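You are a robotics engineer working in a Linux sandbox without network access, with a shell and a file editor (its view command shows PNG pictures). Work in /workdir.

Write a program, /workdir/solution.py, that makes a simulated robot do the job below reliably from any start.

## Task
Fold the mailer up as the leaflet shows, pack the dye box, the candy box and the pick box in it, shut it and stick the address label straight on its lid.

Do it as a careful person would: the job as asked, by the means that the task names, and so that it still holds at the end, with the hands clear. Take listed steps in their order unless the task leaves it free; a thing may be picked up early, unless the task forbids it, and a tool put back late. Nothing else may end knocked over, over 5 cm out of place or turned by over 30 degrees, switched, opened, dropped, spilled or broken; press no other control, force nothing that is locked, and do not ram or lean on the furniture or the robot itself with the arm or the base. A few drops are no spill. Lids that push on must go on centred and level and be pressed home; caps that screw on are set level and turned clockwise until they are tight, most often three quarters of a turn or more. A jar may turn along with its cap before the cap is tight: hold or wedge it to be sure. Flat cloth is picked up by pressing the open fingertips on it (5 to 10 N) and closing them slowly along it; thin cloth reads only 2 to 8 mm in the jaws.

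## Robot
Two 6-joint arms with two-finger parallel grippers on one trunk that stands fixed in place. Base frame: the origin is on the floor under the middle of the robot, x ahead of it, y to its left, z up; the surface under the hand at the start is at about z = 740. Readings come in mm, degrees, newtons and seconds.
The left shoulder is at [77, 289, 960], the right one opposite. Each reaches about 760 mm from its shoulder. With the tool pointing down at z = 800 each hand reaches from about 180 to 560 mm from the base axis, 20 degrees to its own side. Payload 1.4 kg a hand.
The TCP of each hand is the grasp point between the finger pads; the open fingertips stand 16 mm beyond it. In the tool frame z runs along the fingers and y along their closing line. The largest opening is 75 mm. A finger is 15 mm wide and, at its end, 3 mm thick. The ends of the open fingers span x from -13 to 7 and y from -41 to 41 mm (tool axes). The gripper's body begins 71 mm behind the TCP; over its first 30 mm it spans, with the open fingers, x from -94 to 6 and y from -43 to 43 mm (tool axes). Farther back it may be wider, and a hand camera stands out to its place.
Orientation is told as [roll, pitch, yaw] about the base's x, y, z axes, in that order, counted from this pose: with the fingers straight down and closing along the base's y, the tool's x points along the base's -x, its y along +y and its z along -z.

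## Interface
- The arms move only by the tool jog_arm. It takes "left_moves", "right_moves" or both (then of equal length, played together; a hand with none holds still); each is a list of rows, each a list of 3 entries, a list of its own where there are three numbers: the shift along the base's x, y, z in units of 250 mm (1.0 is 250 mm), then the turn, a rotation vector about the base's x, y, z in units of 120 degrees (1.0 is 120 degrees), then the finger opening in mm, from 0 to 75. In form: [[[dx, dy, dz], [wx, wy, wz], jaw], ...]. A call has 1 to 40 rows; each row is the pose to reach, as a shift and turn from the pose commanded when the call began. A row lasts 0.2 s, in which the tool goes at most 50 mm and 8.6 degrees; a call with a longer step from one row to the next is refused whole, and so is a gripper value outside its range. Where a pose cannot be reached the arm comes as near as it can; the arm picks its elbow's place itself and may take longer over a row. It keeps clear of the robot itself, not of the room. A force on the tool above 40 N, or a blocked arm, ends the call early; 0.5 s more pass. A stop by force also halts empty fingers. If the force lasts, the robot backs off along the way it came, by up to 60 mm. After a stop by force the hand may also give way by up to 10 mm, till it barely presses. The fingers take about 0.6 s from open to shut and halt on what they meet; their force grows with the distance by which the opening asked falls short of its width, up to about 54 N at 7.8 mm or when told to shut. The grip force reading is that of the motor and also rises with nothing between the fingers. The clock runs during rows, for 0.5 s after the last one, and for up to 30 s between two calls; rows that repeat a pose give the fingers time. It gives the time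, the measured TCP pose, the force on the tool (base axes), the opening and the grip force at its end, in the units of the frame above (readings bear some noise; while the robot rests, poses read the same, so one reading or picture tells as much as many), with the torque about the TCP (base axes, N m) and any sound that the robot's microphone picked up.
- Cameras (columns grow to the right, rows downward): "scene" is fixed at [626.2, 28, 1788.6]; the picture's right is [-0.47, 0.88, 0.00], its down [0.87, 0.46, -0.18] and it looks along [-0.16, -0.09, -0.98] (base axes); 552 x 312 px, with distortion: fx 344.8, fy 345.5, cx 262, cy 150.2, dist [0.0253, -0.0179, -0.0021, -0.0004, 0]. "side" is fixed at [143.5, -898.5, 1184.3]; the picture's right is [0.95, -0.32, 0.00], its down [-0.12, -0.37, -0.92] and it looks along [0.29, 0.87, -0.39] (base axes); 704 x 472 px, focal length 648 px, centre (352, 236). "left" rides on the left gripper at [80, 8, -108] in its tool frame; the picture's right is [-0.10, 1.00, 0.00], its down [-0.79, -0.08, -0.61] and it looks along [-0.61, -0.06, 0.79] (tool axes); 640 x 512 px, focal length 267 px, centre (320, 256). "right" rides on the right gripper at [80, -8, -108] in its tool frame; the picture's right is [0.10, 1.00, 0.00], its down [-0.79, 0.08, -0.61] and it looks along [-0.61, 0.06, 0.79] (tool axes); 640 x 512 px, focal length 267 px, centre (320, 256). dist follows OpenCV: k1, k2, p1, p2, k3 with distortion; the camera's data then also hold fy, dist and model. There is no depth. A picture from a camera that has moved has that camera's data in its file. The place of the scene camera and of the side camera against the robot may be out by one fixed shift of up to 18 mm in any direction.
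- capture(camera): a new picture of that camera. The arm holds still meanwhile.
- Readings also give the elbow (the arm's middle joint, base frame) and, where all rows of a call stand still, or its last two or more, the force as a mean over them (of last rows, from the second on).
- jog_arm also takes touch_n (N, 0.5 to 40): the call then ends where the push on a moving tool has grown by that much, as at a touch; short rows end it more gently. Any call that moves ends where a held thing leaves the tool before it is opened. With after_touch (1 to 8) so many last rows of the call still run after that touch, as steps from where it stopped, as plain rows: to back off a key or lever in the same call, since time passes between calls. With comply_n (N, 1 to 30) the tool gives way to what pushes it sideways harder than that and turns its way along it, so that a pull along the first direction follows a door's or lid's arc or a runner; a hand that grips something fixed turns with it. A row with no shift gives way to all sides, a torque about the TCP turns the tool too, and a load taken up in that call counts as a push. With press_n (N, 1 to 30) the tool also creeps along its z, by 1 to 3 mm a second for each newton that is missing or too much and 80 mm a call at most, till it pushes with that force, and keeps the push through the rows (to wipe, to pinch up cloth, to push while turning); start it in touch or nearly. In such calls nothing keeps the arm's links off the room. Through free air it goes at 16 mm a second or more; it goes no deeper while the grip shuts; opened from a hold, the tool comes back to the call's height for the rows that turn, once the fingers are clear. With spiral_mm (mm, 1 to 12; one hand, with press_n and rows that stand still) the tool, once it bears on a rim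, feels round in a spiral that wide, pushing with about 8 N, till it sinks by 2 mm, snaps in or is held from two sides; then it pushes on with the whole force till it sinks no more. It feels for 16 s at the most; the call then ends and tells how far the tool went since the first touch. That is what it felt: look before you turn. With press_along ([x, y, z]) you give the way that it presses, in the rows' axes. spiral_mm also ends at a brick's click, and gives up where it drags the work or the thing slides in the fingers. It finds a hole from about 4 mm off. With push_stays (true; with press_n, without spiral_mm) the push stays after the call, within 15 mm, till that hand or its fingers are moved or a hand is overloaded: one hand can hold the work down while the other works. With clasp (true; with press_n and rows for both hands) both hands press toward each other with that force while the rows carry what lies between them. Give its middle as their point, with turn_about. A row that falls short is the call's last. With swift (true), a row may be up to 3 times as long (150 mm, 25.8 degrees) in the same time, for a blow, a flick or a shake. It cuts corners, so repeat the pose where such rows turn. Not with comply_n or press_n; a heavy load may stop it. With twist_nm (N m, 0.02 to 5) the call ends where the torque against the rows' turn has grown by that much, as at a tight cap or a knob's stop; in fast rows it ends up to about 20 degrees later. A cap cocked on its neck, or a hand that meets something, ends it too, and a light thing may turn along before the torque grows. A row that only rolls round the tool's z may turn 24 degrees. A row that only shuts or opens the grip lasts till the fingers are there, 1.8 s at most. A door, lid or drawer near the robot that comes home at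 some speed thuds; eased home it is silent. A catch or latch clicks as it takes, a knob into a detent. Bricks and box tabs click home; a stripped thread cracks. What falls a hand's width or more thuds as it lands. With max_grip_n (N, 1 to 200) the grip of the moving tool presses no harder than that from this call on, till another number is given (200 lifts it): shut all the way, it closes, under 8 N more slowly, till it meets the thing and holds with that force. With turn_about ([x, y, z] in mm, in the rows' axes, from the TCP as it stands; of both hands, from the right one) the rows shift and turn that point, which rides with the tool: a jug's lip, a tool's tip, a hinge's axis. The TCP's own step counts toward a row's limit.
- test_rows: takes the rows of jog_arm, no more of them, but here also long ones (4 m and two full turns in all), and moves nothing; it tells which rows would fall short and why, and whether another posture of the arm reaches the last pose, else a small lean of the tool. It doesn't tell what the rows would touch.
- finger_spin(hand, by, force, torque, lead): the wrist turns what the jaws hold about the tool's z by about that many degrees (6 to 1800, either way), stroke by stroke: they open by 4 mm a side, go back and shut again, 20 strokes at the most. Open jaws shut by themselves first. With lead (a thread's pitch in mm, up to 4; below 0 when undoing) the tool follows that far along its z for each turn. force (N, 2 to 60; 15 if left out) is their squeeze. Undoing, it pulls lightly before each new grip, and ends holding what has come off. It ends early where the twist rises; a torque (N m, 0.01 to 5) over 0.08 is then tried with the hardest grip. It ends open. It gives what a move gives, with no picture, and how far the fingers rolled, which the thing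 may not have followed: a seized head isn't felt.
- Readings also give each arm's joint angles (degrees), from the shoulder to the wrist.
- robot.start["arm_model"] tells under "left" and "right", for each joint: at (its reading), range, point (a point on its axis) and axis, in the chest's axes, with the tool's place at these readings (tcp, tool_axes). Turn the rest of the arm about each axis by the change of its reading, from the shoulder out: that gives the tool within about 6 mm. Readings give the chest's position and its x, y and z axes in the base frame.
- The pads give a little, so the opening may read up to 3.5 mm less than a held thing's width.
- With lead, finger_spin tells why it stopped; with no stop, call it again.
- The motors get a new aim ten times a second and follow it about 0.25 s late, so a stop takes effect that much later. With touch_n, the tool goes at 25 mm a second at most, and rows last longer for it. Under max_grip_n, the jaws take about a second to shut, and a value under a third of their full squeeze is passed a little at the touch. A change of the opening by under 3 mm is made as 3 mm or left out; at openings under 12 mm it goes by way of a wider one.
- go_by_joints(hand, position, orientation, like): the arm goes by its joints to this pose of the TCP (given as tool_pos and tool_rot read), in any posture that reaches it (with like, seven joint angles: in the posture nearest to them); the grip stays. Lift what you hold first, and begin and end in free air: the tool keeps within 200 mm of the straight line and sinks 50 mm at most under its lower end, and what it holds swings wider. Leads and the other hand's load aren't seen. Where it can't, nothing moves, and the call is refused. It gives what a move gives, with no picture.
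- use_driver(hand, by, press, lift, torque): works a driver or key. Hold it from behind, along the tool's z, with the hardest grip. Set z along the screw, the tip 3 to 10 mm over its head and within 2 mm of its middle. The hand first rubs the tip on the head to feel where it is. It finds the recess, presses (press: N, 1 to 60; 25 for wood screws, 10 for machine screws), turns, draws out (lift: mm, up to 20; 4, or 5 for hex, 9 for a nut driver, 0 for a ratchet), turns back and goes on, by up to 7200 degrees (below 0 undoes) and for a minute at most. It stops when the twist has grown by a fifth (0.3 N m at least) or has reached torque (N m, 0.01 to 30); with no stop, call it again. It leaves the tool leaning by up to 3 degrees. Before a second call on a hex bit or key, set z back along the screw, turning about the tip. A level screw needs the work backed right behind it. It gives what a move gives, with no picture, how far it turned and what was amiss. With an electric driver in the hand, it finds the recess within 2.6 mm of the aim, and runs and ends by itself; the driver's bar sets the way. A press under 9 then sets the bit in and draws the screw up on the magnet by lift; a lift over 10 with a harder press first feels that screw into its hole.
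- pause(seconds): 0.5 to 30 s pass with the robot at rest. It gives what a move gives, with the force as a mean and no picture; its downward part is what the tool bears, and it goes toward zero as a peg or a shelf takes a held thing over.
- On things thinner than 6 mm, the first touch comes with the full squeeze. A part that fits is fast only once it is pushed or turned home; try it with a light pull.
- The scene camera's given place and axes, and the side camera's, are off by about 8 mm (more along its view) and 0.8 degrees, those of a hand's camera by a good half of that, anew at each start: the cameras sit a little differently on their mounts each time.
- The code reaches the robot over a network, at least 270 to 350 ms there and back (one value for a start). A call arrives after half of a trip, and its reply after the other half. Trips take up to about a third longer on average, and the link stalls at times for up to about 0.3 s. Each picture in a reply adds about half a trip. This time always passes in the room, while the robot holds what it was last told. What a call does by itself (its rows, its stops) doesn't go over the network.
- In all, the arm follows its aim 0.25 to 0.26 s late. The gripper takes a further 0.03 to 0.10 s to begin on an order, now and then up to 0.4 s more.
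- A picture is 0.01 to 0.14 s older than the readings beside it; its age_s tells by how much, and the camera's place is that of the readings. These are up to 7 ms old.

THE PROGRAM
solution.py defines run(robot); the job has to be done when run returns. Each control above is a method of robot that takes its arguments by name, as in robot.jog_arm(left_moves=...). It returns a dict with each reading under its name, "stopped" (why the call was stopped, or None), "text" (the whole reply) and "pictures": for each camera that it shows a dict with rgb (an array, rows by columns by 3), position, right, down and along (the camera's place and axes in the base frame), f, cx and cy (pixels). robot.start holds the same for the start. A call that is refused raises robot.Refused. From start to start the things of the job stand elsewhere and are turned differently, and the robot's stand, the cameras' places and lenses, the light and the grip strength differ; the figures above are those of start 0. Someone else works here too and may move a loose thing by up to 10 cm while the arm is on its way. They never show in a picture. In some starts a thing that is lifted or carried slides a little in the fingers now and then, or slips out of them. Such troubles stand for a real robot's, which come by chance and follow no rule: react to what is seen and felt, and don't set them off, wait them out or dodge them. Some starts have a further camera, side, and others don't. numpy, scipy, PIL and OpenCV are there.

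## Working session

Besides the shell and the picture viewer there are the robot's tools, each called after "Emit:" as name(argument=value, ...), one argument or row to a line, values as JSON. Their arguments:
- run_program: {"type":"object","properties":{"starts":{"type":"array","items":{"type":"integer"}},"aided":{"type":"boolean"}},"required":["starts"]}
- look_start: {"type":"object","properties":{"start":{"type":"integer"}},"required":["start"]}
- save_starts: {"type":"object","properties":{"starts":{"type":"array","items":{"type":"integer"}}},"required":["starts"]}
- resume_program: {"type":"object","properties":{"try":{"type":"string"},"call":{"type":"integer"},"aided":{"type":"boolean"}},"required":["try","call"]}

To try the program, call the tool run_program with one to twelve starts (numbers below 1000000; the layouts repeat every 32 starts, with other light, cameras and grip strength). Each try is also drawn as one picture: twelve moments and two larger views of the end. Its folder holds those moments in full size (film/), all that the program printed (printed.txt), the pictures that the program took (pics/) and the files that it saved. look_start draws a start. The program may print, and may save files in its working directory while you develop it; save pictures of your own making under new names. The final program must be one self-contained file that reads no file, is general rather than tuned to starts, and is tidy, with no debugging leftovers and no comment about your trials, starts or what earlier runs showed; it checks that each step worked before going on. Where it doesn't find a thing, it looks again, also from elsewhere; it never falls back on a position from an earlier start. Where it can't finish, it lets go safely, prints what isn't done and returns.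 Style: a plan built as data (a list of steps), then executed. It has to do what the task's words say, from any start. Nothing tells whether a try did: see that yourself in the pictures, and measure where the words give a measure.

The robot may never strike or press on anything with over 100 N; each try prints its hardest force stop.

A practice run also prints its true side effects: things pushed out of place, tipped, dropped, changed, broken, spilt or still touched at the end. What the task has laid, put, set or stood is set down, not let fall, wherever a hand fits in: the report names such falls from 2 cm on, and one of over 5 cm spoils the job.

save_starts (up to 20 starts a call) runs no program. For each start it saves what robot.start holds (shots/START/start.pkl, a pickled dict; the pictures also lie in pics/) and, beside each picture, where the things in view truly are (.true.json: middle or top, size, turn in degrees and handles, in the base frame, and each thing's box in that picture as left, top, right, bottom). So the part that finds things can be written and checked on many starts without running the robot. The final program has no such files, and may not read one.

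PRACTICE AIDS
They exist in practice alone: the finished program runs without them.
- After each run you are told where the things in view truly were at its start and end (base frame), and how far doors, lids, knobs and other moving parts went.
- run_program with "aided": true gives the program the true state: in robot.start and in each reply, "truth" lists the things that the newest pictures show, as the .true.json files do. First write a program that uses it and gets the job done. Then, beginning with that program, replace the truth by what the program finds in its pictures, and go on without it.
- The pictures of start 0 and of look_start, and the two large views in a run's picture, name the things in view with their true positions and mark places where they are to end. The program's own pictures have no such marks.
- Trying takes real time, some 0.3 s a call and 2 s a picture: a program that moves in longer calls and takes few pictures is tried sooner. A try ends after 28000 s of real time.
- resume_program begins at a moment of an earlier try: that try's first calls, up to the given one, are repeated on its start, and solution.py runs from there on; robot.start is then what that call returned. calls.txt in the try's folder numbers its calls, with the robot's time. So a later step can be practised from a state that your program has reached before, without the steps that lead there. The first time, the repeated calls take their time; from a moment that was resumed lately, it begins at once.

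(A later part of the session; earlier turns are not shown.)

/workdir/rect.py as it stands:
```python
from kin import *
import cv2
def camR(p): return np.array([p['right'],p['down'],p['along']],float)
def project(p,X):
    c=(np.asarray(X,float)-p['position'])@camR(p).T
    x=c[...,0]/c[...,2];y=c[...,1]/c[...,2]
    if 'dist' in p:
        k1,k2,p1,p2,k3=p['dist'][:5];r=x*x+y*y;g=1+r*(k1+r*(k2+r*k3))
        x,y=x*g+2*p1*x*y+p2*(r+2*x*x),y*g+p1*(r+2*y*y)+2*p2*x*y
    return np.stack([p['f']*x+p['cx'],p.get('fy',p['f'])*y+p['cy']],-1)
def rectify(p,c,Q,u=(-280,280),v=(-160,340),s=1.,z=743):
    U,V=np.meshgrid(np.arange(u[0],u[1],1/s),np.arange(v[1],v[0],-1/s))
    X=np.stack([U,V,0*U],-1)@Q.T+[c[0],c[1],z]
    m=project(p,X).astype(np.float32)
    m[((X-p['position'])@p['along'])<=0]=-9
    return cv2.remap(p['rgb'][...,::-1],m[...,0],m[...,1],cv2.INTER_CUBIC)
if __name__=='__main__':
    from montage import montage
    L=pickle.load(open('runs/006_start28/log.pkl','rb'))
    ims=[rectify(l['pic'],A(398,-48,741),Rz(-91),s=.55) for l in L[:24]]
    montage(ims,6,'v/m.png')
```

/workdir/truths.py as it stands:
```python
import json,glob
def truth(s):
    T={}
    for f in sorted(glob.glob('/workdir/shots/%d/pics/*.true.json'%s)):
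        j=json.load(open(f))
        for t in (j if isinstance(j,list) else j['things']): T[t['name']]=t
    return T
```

```bash
cd /workdir; cat > t.py <<'E'
from vis import *
from truths import truth
np.set_printoptions(precision=2)
def samp(p,X):
    m=project(p,X);ok=(m[:,0]>2)&(m[:,1]>2)&(m[:,0]<p['rgb'].shape[1]-3)&(m[:,1]<p['rgb'].shape[0]-3)&((X-p['position'])@p['along']>50)
    m=m[ok].round().astype(int);return cv2.GaussianBlur(p['rgb'],(0,0),1)[m[:,1],m[:,0]].astype(float)+1
ch=lambda c:np.c_[np.log(c[:,0]/c[:,1]),np.log(c[:,2]/c[:,1]),c[:,1]]
rng=np.random.default_rng(0)
for s in range(0,32,2):
    d=pickle.load(open(f'shots/{s}/start.pkl','rb'));T=truth(s)
    for cam in('scene','right','left')[::1 if s%8==0 else 5]:
        p=d['pictures'][cam];o=[]
        X=np.c_[rng.uniform(350,620,4000),rng.uniform(-400,350,4000),np.full(4000,740)];c=ch(samp(p,X))
        w=c[(c[:,0]<.5)&(c[:,0]>.03)&(c[:,2]>60)&(c[:,1]<-.25)];m=np.median(w,0);o.append('wood%s %s'%(m,np.percentile(w[:,:2]-m[:2],[3,97],axis=0).T.ravel()))
        r=c[c[:,0]>.6];o.append('red%s'%np.median(r,0))
        for n in('dye box','candy box','pick box','address label'):
            if n not in T: continue
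            t=T[n];X=A(*t['centre'])+A(0,0,8*(n[0]!='a'))+np.c_[rng.uniform(-30,30,200),rng.uniform(-14,14,200),np.zeros(200)]@Rz(t['yaw']).T;c=samp(p,X)
            if len(c)>50:o.append(n[0]+str(np.median(ch(c),0)))
        print(s,cam[0],*o)
E
python t.py
```

```text
0 s wood[  0.17  -0.52 175.  ] [-0.09  0.21 -0.08  0.1 ] red[ 0.82 -0.38 82.  ] d[  0.07  -0.27 149.5 ] c[ -0.1   -0.51 200.5 ] p[ 0.38 -0.76 97.  ] a[  0.02  -0.19 212.  ]
0 r wood[  0.15  -0.55 156.  ] [-0.09  0.24 -0.09  0.08] red[ 0.74 -0.34 90.  ] c[ -0.31  -0.43 225.5 ] p[  0.49  -1.24 113.  ] a[-0.06 -0.57 23.  ]
0 l wood[  0.22  -0.59 125.  ] [-0.12  0.16 -0.08  0.12] red[ 0.8  -0.37 79.  ] d[  0.03  -0.03 233.  ] c[ -0.33  -0.79 217.5 ] a[ 0.03 -0.36 46.  ]
2 s wood[  0.16  -0.49 194.  ] [-0.1   0.17 -0.1   0.2 ] red[ 0.79 -0.28 90.  ] d[  0.    -0.11 117.  ] c[ -0.16  -0.47 197.  ] p[ 0.4  -0.59 97.  ] a[ -0.    -0.12 218.5 ]
4 s wood[  0.22  -0.53 120.  ] [-0.1   0.14 -0.11  0.18] red[ 0.87 -0.34 67.  ] d[  0.07  -0.05 201.5 ] c[ 0.02 -0.25 53.  ] p[ 0.5  -0.72 72.  ] a[  0.04  -0.17 163.  ]
6 s wood[  0.16  -0.5  159.  ] [-0.08  0.28 -0.12  0.2 ] red[ 0.8  -0.27 70.  ] d[  0.12   0.08 181.5 ] c[-0.09 -0.19 78.  ] p[ 0.54 -0.98 83.  ] a[ -0.02  -0.13 214.  ]
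8 s wood[  0.17  -0.46 139.  ] [-0.1   0.27 -0.17  0.13] red[ 0.76 -0.34 83.  ] d[ -0.01  -0.04 240.  ] c[ -0.35  -0.72 216.  ] p[  0.53  -0.93 104.  ] a[ -0.03  -0.12 216.  ]
8 r wood[  0.16  -0.54 172.  ] [-0.1   0.18 -0.12  0.15] red[ 0.8  -0.33 80.  ] d[  0.17   0.03 154.  ] c[ -0.36  -0.84 211.  ] p[  0.57  -1.15 113.  ] a[-0.08 -0.69 26.  ]
8 l wood[  0.2   -0.59 190.  ] [-0.16  0.15 -0.09  0.17] red[ 0.84 -0.37 99.  ] d[  0.   0. 256.] c[ -0.21  -0.76 248.  ] p[  0.65  -1.74 128.  ] a[  0.    -0.05 242.  ]
10 s wood[  0.12  -0.51 144.  ] [-0.06  0.29 -0.1   0.15] red[ 0.76 -0.33 75.  ] d[-0.05 -0.17 88.  ] c[ -0.23  -0.51 222.  ] p[ 0.38 -0.64 94.  ] a[ -0.05  -0.15 209.  ]
12 s wood[  0.17  -0.59 175.  ] [-0.07  0.22 -0.07  0.14] red[ 0.81 -0.3  73.  ] d[  0.16   0.13 151.5 ] c[ -0.16  -0.45 206.  ] p[ 0.32 -0.73 63.  ] a[ -0.03  -0.16 201.5 ]
14 s wood[  0.15  -0.52 157.5 ] [-0.12  0.31 -0.08  0.22] red[ 0.75 -0.33 98.  ] d[  0.04  -0.04 214.5 ] c[ -0.29  -0.74 228.  ] p[  0.41  -0.93 100.  ] a[ -0.02  -0.17 157.  ]
16 s wood[  0.09  -0.47 225.  ] [-0.06  0.29 -0.09  0.12] red[ 0.77 -0.28 93.  ] d[  0.   0. 256.] c[ -0.26  -0.58 249.  ] p[ 0.55 -1.08 97.  ] a[ -0.02  -0.1  243.5 ]
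16 r wood[  0.17  -0.58 205.  ] [-0.1   0.18 -0.07  0.21] red[ 0.82 -0.29 88.  ] d[  0.22   0.21 160.5 ] c[-0.08 -1.1  25.  ] p[  0.59  -1.33 103.  ] a[ 0.13 -0.51 40.  ]
16 l wood[  0.14  -0.57 203.  ] [-0.09  0.19 -0.09  0.13] red[ 0.77 -0.32 94.  ] d[  0.2    0.16 161.5 ] c[ -0.09  -0.6  228.  ] a[ -0.01  -0.12 250.  ]
18 s wood[  0.2   -0.48 131.  ] [-0.1   0.21 -0.14  0.11] red[ 0.84 -0.31 70.  ] d[  0.    -0.23 111.  ] c[ 0.01 -0.49 90.5 ] p[  0.36  -0.59 103.  ] a[  0.01  -0.16 194.  ]
20 s wood[  0.13  -0.51 166.  ] [-0.07  0.25 -0.1   0.12] red[ 0.79 -0.34 73.  ] d[ -0.    -0.15 212.  ] c[ -0.02  -0.06 243.  ] p[ 0.39 -0.77 90.5 ] a[ -0.03  -0.18 194.  ]
22 s wood[  0.14  -0.45 178.  ] [-0.09  0.27 -0.12  0.12] red[ 0.79 -0.32 89.  ] d[  0.16   0.09 184.  ] c[ -0.14  -0.55 229.  ] p[  0.27  -0.29 174.  ] a[  0.    -0.13 223.  ]
24 s wood[  0.12  -0.43 213.  ] [-0.08  0.24 -0.09  0.11] red[ 0.8  -0.24 83.  ] d[  0.    -0.07 203.5 ] c[ -0.06  -0.2  251.  ] p[ 0.1 -0.2 58. ] a[ -0.02  -0.1  209.  ]
24 r wood[  0.15  -0.49 193.  ] [-0.09  0.17 -0.1   0.1 ] red[ 0.77 -0.22 83.  ] c[  0.09  -0.55 223.  ] p[  0.61  -1.31 101.  ] a[ -0.06  -0.07 222.  ]
24 l wood[  0.2   -0.55 164.  ] [-0.15  0.16 -0.07  0.18] red[ 0.8  -0.29 85.  ] d[  0.11  -0.4  226.  ] c[ -0.02  -0.54 240.  ] p[  0.26  -0.51 111.  ] a[ 0.12 -0.44 27.  ]
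26 s wood[  0.18  -0.48 132.  ] [-0.11  0.2  -0.11  0.15] red[ 0.78 -0.35 83.  ] d[-0.04 -0.27 50.  ] c[  0.   -0.2 251. ] p[  0.3   -0.42 112.  ] a[ -0.02  -0.16 202.  ]
28 s wood[  0.14  -0.45 183.  ] [-0.09  0.24 -0.09  0.17] red[ 0.8  -0.28 89.  ] d[  0.   0. 255.] c[ -0.02  -0.2  131.5 ] p[  0.46  -0.64 107.  ] a[  0.    -0.09 238.  ]
30 s wood[  0.16  -0.42 139.  ] [-0.11  0.26 -0.14  0.1 ] red[ 0.78 -0.3  92.  ] d[  0.01  -0.27 174.  ] c[ -0.17  -0.66 240.  ] p[  0.32  -0.36 143.  ] a[ -0.01  -0.13 227.  ]
```

```bash
cd /workdir; wc -l *.py; cat lib.py kin.py rig.py
```

```text
   26 calfit.py
   13 chk.py
    9 cl.py
   28 comp.py
   61 geo.py
   75 kin.py
   85 lib.py
   14 montage.py
    6 ms.py
   80 ops.py
   52 ops2.py
   50 ops3.py
   87 ops4.py
   43 ops5.py
   97 ops6.py
  149 ops7.py
  123 ops8.py
   40 ops9.py
   13 probe_an.py
   21 rect.py
   59 rig.py
    5 solution.py
   12 survey.py
   20 t.py
   23 tops.py
    7 truths.py
  105 vis.py
 1303 total
"""development helpers (not part of the final program)"""
import numpy as np, time, os, pickle, json, re
from scipy.spatial.transform import Rotation as Rot
np.set_printoptions(precision=1,suppress=True,linewidth=200)
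R0=np.diag([-1.,1,-1])
def rpy(r): return Rot.from_euler('xyz',r,degrees=True).as_matrix()@R0
def to_rpy(R): return Rot.from_matrix(R@R0).as_euler('xyz',degrees=True)
def rv(v): return Rot.from_rotvec(np.asarray(v,float),degrees=True).as_matrix()
def logR(R): return Rot.from_matrix(R).as_rotvec(degrees=True)
def Rz(a): return rv([0,0,a])
def A(*a): return np.array(a,float)
HANDS=('left','right')
class Dev:
    def __init__(s,robot):
        s.r=robot; s.last=robot.start; s.T={}; s.log=[]; s.moves=[]
        s.cmd={}; s.jaw={h:s.last[h+'_opening'] for h in HANDS}
        for h in HANDS: s.jaw[h]=min(75,s.jaw[h]); s.sync(h)
        s.note(s.last)
    def pos(s,h): return np.array(s.last[h+'_tool_pos'])
    def rot(s,h): return rpy(s.last[h+'_tool_rot'])
    def force(s,h): return np.array(s.last[h+'_contact_force'])
    def sync(s,h): s.cmd[h]=(s.pos(h),s.rot(h))
    def resync(s,h): s.cmd[h]=(s.pos(h),s.cmd[h][1])
    def note(s,r):
        if 'left_tool_pos' in r: s.last=r
        s.fresh=set()
        for t in r.get('truth',[]) or []: s.T[t['name']]=t; s.fresh.add(t['name'])
    def cap(s,c):
        r=s.r.capture(camera=c); s.note(r)
        p=dict(r['pictures'][c]); s.log.append(dict(cam=c,pic=p,read={k:v for k,v in s.last.items() if k not in('pictures','truth','text')},truth=r.get('truth')))
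        return p
    def save(s): pickle.dump(s.log,open('log.pkl','wb')); pickle.dump(s.moves,open('moves.pkl','wb'))
    def M(s):
        m=s.T['mailer']; return np.array(m['centre']),Rz(m['yaw'])
    def angles(s):
        o=[]
        for k,t in s.T.items():
            if 'now' in t and abs(t['now'])>0.6 and k in s.fresh:
                o.append(''.join(w[0] for w in k.split()[1:]).upper()+('w' if 'wing' in k else '')+'=%.0f'%t['now'])
        m=s.T.get('mailer',{})
        return 'M%s y%s t%s '%(np.array(m.get('centre',[0])).astype(int),m.get('yaw'),m.get('tilt'))+' '.join(sorted(o))
    def go(s,left=None,right=None,v=200,w=40,hold=0,tag=None,**kw):
        """each hand: list of (p,R,jaw) waypoints (None keeps); both lists are played together"""
        W={h:x for h,x in(('left',left),('right',right)) if x is not None}
        W={h:(x if isinstance(x,list) else [x]) for h,x in W.items()}
        n=max(len(x) for x in W.values()); rows={h:[] for h in W}
        cur={h:(*s.cmd[h],s.jaw[h]) for h in W}
        for i in range(n):
            nx={}
            for h,x in W.items():
                q=tuple(x[min(i,len(x)-1)])+(None,None)
                nx[h]=(cur[h][0] if q[0] is None else np.asarray(q[0],float),cur[h][1] if q[1] is None else q[1],cur[h][2] if q[2] is None else q[2])
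            k=int(np.ceil(max(max(np.linalg.norm(nx[h][0]-cur[h][0])/(v*.2),np.linalg.norm(logR(nx[h][1]@cur[h][1].T))/(w*.2),1e-6) for h in W)))
            for h in W:
                d=logR(nx[h][1]@cur[h][1].T)
                for j in range(1,k+1): rows[h].append((cur[h][0]+(nx[h][0]-cur[h][0])*j/k,rv(d*j/k)@cur[h][1],nx[h][2]))
            cur=nx
        for h in W:
            C=[s.clamp(h,p,R) for p,R,j in rows[h]];k=max(abs(c[2]) for c in C)
            if k>3: print('   clamp',h,k)
            rows[h]=[(c[0],c[1],r[2]) for c,r in zip(C,rows[h])];rows[h]+=[rows[h][-1]]*hold
        N=len(next(iter(rows.values())))
        for a in range(0,N,40):
            mv={h+'_moves':[[((p-s.cmd[h][0])/250).tolist(),(logR(R@s.cmd[h][1].T)/120).tolist(),float(j)] for p,R,j in rows[h][a:a+40]] for h in W}
            r=s.r.jog_arm(**mv,**kw); s.note(r)
            odd=[k+': '+str(r[k]) for k in r if not k.startswith(('left_','right_','chest','left joints','right joints','stops so')) and k not in('stopped','text','time','truth','pictures')]
            for h in W:
                part=rows[h][a:a+40];p,R,j=part[-1]; was=s.cmd[h]
                if r['stopped'] or any('reach' in o for o in odd):
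                    m=re.search(r'row (\d+)',str(r['stopped'] or odd));k=min(int(m.group(1)) if m else len(part),len(part))-1
                    p0,Ra=(part[k-1][:2] if k else was);p1,Rb,j=part[k];dd=p1-p0;L=np.linalg.norm(dd)
                    if L>.5:
                        f=(s.pos(h)-p0)@dd/L**2; p=p0+f*dd;R=rv(np.clip(f,0,1)*logR(Rb@Ra.T))@Ra
                    else: p,R=p1,Rb
                    if 'touch_n' not in kw: p=s.pos(h)
                if 'press_n' in kw:
                    al=np.array(kw.get('press_along',R[:,2]),float);al/=np.linalg.norm(al);p=p+al*(al@(s.pos(h)-p)+(.5 if abs(al[2])>.8 else 2)*max(0,-al@s.force(h)))
                s.cmd[h]=(p,R); s.jaw[h]=j
                if 'now the measured' in str(r['stopped']): s.sync(h)
            s.moves.append(dict(cmd=dict(s.cmd),kw=kw,hands=list(W),read={k:v for k,v in r.items() if k not in('pictures','truth','text')}))
            if (r['stopped'] or odd) and not ('touch_n' in kw and 'changed by' in str(r['stopped'])): print('   !',str(r['stopped'])[:90],[o[:160] for o in odd if o[:9]!='stopped i'])
            if r['stopped']: break
        if tag is not None:
            print(tag,'t=%.0f'%r['time'],*['%s p%s e%s F%s'%(h[0],*[x.round().astype(int) for x in(s.pos(h),s.pos(h)-s.cmd[h][0],s.force(h))]) for h in W],'|',s.angles())
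        return r
from lib import *
SIDE={'left':1,'right':-1}
LIM=np.array([[-148,173],[-88,118],[2,175],[-88,88],[2,178],[-118,118]],float)
def chain(h):
    s=SIDE[h]
    P=np.array([[60,300*s,960],[80,300*s,960],[80,300*s,1224],[20,300*s,1469],[20,300*s,1543],[20,300*s,1543]],float)
    Ax=np.array([[0,0,-s],[0,1,0],[0,1,0],[0,1,0],[-s,0,0],[0,1,0]],float)
    return P,Ax,A(64,133.7*s,1543),np.array([[1,0,0],[0,0,-s],[0,s,0]],float)
def fk(h,q,full=False):
    P,Ax,p,R=chain(h); Q=np.eye(3);t=np.zeros(3);pts=[];ax=[]
    for i in range(6):
        pts.append(Q@P[i]+t);ax.append(Q@Ax[i])
        r=rv(Ax[i]*q[i]); t=t+Q@(P[i]-r@P[i]);Q=Q@r
    return (Q@p+t,Q@R,np.array(pts),np.array(ax)) if full else (Q@p+t,Q@R)
def ik(h,p,R):
    s=SIDE[h];W=p-166.3*R[:,2]-44*R[:,0]-A(60,300*s,960)
    az=np.arctan2(W[1],W[0]);e=A(np.cos(az),np.sin(az),0);n=A(-e[1],e[0],0)
    z=R[:,2];q5=np.degrees(np.arccos(np.clip(-s*z@n,-1,1)))
    pitch=np.arctan2(z@e,z[2])%(2*np.pi)
    r=W@e-20-74*np.sin(pitch);u=W[2]-74*np.cos(pitch);D=np.hypot(r,u);L1,L2=264,np.hypot(60,245)
    c=(D*D-L1*L1-L2*L2)/(2*L1*L2)
    if abs(c)>1: return None
    b=np.arccos(c);q2=np.arctan2(r,u)-np.arctan2(L2*np.sin(b),L1+L2*np.cos(b));q3=b+np.arctan2(60,245)
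    x0=e*np.cos(pitch)-A(0,0,np.sin(pitch))
    q6=-s*np.degrees(np.arctan2(np.cross(x0,R[:,0])@z,x0@R[:,0]))
    return A(-s*np.degrees(az),np.degrees(q2),np.degrees(q3),np.degrees(pitch-q2-q3),q5,q6)
def margin(h,p,R):
    q=ik(h,np.asarray(p,float),R)
    if q is None: return -99
    return min((q-LIM[:,0]).min(),(LIM[:,1]-q).min(),q[2]-22)
def joints(r,h): return np.delete(np.array(r[h+'_joint angles']),2)
if __name__=='__main__':
    for s in (0,7,13):
        d=pickle.load(open(f'shots/{s}/start.pkl','rb'))
        for h in HANDS:
            q=joints(d,h);p,R=fk(h,q);print(p-d[h+'_tool_pos'],to_rpy(R)-d[h+'_tool_rot'],ik(h,p,R)-q)
    for pitch in (30,15,0,-15,-30,-45,-60,-75,-90):
        for z in (756,830,900):
            ok=[r for r in range(0,900,10) if margin('right',A(60+r,-300,z),rpy([0,pitch,0]))>2]
            print(pitch,z,(ok[0],ok[-1]) if ok else None,end=' | ')
        print()
KP=A(320,320,320,36,15,12)
OFF28={'left':A(-0.15,1.14,-1.06,0.82,0.91,0.31),'right':A(-0.41,1.,-0.91,1.01,0.31,0.78)}
def to_cmd(h,p,R,off):
    q=ik(h,p,R)
    if q is None: print('unreachable',h,p);return p,R
    return fk(h,q-off)
def to_true(h,p,R,off): return fk(h,ik(h,p,R)+off)
def to_cmd_f(h,p,R,off,F,at):
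    """command that brings the tool to p,R while it pushes with F (N) at the point at"""
    q=ik(h,p,R)
    if q is None: print('unreachable',h,p);return p,R
    _,_,P,Ax=fk(h,q,True);tau=(np.cross((at-P)/1000,F)*Ax).sum(1)
    return fk(h,q-off+np.degrees(tau/KP))
def est_force(h,pc,Rc,p,R,at):
    """force that the tool exerts at a point, from how far the joints trail the command"""
    q=ik(h,p,R)
    if q is None or ik(h,pc,Rc) is None: return np.zeros(3)
    tau=np.radians(ik(h,pc,Rc)-q)*KP;_,_,P,Ax=fk(h,q,True);J=np.cross(Ax,(at-P)/1000);w=1/A(1,1,1,.15,.1,.1)
    return np.linalg.lstsq(J*w[:,None],tau*w,rcond=None)[0]
def within_reach(h,p,R):
    """the pose itself, or the nearest one pitched about the fingertips that the arm reaches"""
    if margin(h,p,R)>.5: return p,R,0
    tip=p+16*R[:,2];e=tip-A(60,300*SIDE[h],0);n=A(-e[1],e[0],0)/np.hypot(e[0],e[1])
    for k in range(1,60):
        for s in(1,-1):
            Q=rv(n*s*k)@R;q=tip-16*Q[:,2]
            if margin(h,q,Q)>.5: return q,Q,s*k
    return p,R,99
def to_cmd_f(h,p,R,off,F,at):
    p,R,k=within_reach(h,p,R)
    q=ik(h,p,R);_,_,P,Ax=fk(h,q,True);tau=(np.cross((at-P)/1000,F)*Ax).sum(1)
    return fk(h,q-off+np.degrees(tau/KP))
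def to_cmd(h,p,R,off): return to_cmd_f(h,p,R,off,np.zeros(3),p)
Dev.clamp=staticmethod(within_reach)
"""aided development rig: poses in the mailer frame"""
from kin import *
TIP=16.
SGN={'right':1,'left':-1}
BASE_R=np.array([[0,-1,0],[-1,0,0],[0,0,-1.]]).T
def orient(s,yaw=0,out=0,back=0): return rv([back,s*out,0])@Rz(s*yaw)@BASE_R
def pose(h,c,Q,u,v,z,yaw=0,out=0,back=0,jaw=0,f=0):
    """tip at (u,v,z), mirrored for the left hand; f=+1 means the outer (yaw 0) or rear (yaw 90) finger"""
    s=SGN[h];R=Q@orient(s,yaw,out,back)
    return A(c[0],c[1],740+6*abs(R[2,0]))+Q@A(s*u,v,z)-R@A(0,-s*f*jaw/2,TIP),R,jaw
class Rig(Dev):
    off=OFF28
    def look(s): s.c,s.Q=s.M()
    def w(s,h,*a,**k):
        p,R,j=pose(h,s.c,s.Q,*a,**k);return (*to_cmd(h,p,R,s.off[h]),j)
    def mv(s,h,*W,**kw):
        return s.go(**{h:[s.w(h,*x) for x in W]},**kw)
    def D(s,h,u,v,z): return s.Q@A(SGN[h]*u,v,z)
    def tip(s,h,f=0):
        p,R=to_true(h,s.pos(h),s.rot(h),s.off[h]);t=(p+R@A(0,-SGN[h]*f*s.jaw[h]/2,TIP)-A(*s.c[:2],740))@s.Q;t[0]*=SGN[h];return t
    def rel(s,h,d,**kw): return s.go(**{h:(s.cmd[h][0]+d,)},**kw)
    def touch(s,h,depth=35):
        s.resync(h);return s.rel(h,A(0,0,-depth),touch_n=4)
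    def land(s,h,u,v,*o,z=0,f=0):
        for dz in(-6,-11):
            s.mv(h,(u,v,z+dz,*o),v=30,hold=1);z0=s.tip(h,f)[2]
            if z0-z-dz>2.5: break
        return z0
    def wv(s,h,x,y,z,yaw,jaw):
        R=Rz(yaw)@R0;return (*to_cmd(h,A(x,y,740+z+TIP),R,s.off[h]),jaw)
    def anchor(s,h):
        p,R=s.pos(h),s.rot(h)
        r=s.r.go_by_joints(hand=h,position=p.tolist(),orientation=to_rpy(R).tolist(),like=s.last[h+'_joint angles']);s.note(r);s.cmd[h]=(p,R)
    def hold(s,h,u,v,*o,n=14):
        s.mv(h,(u,v,60,*o),(u,v,14,*o),hold=1);z0=s.land(h,u,v,*o,z=3);s.mv(h,(u,v,z0-n/2,*o),v=30)
    def up(s,h,dz=50,**kw):
        s.go(**{h:(s.cmd[h][0]+A(0,0,dz),)},v=120,hold=1,**kw)
    def say(s,tag,h=None,f=0):
        print(tag,'t=%.0f'%s.last['time'],*(['tip',s.tip(h,f).round().astype(int),'F',s.force(h).round().astype(int),'j%.1f'%s.last[h+'_opening']] if h else []),s.angles())
    def wf(s,h,a,F,fp=0):
        """waypoint with a push F (mailer frame, mirrored) at finger fp"""
        p,R,j=pose(h,s.c,s.Q,*a);at=p+R@A(0,-SGN[h]*fp*j/2,TIP)
        return (*to_cmd_f(h,p,R,s.off[h],s.D(h,*F),at),j)
    def ang(s,h):
        p,R=to_true(h,s.pos(h),s.rot(h),s.off[h]);z=R[:,2]@s.Q
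        return A(np.degrees(np.arctan2(-z[0]*SGN[h],-z[2])),np.degrees(np.arctan2(z[1],-z[2])))
    def push(s,h,f=0):
        p,R=s.pos(h),s.rot(h);F=est_force(h,*s.cmd[h],p,R,p+R@A(0,-SGN[h]*f*s.last[h+'_opening']/2,TIP))@s.Q;F[0]*=SGN[h];return F
    def say2(s,tag,h):
        j=s.jaw[h];s.jaw[h]=s.last[h+'_opening']
        I=lambda x:','.join('%.0f'%k for k in x);print(tag,'tips',I(s.tip(h,-1)),I(s.tip(h,1)),'lean',I(s.ang(h)),'P',I(s.push(h)),'F',I(s.force(h)),'j%.1f g%.0f'%(s.last[h+'_opening'],s.last[h+'_gripper_force']),s.angles());s.jaw[h]=j
    def settle(s,h,W,N):
        """lower onto something until the push is about N; W(dz) is the waypoint"""
        dz=3.
        for k in range(4):
            s.go(**{h:W(dz)},v=30,hold=1);P=-s.push(h)[2]-3
            if abs(P-N)<3: break
            dz+=np.clip((P-N)/4,-3,3)
        return dz
```

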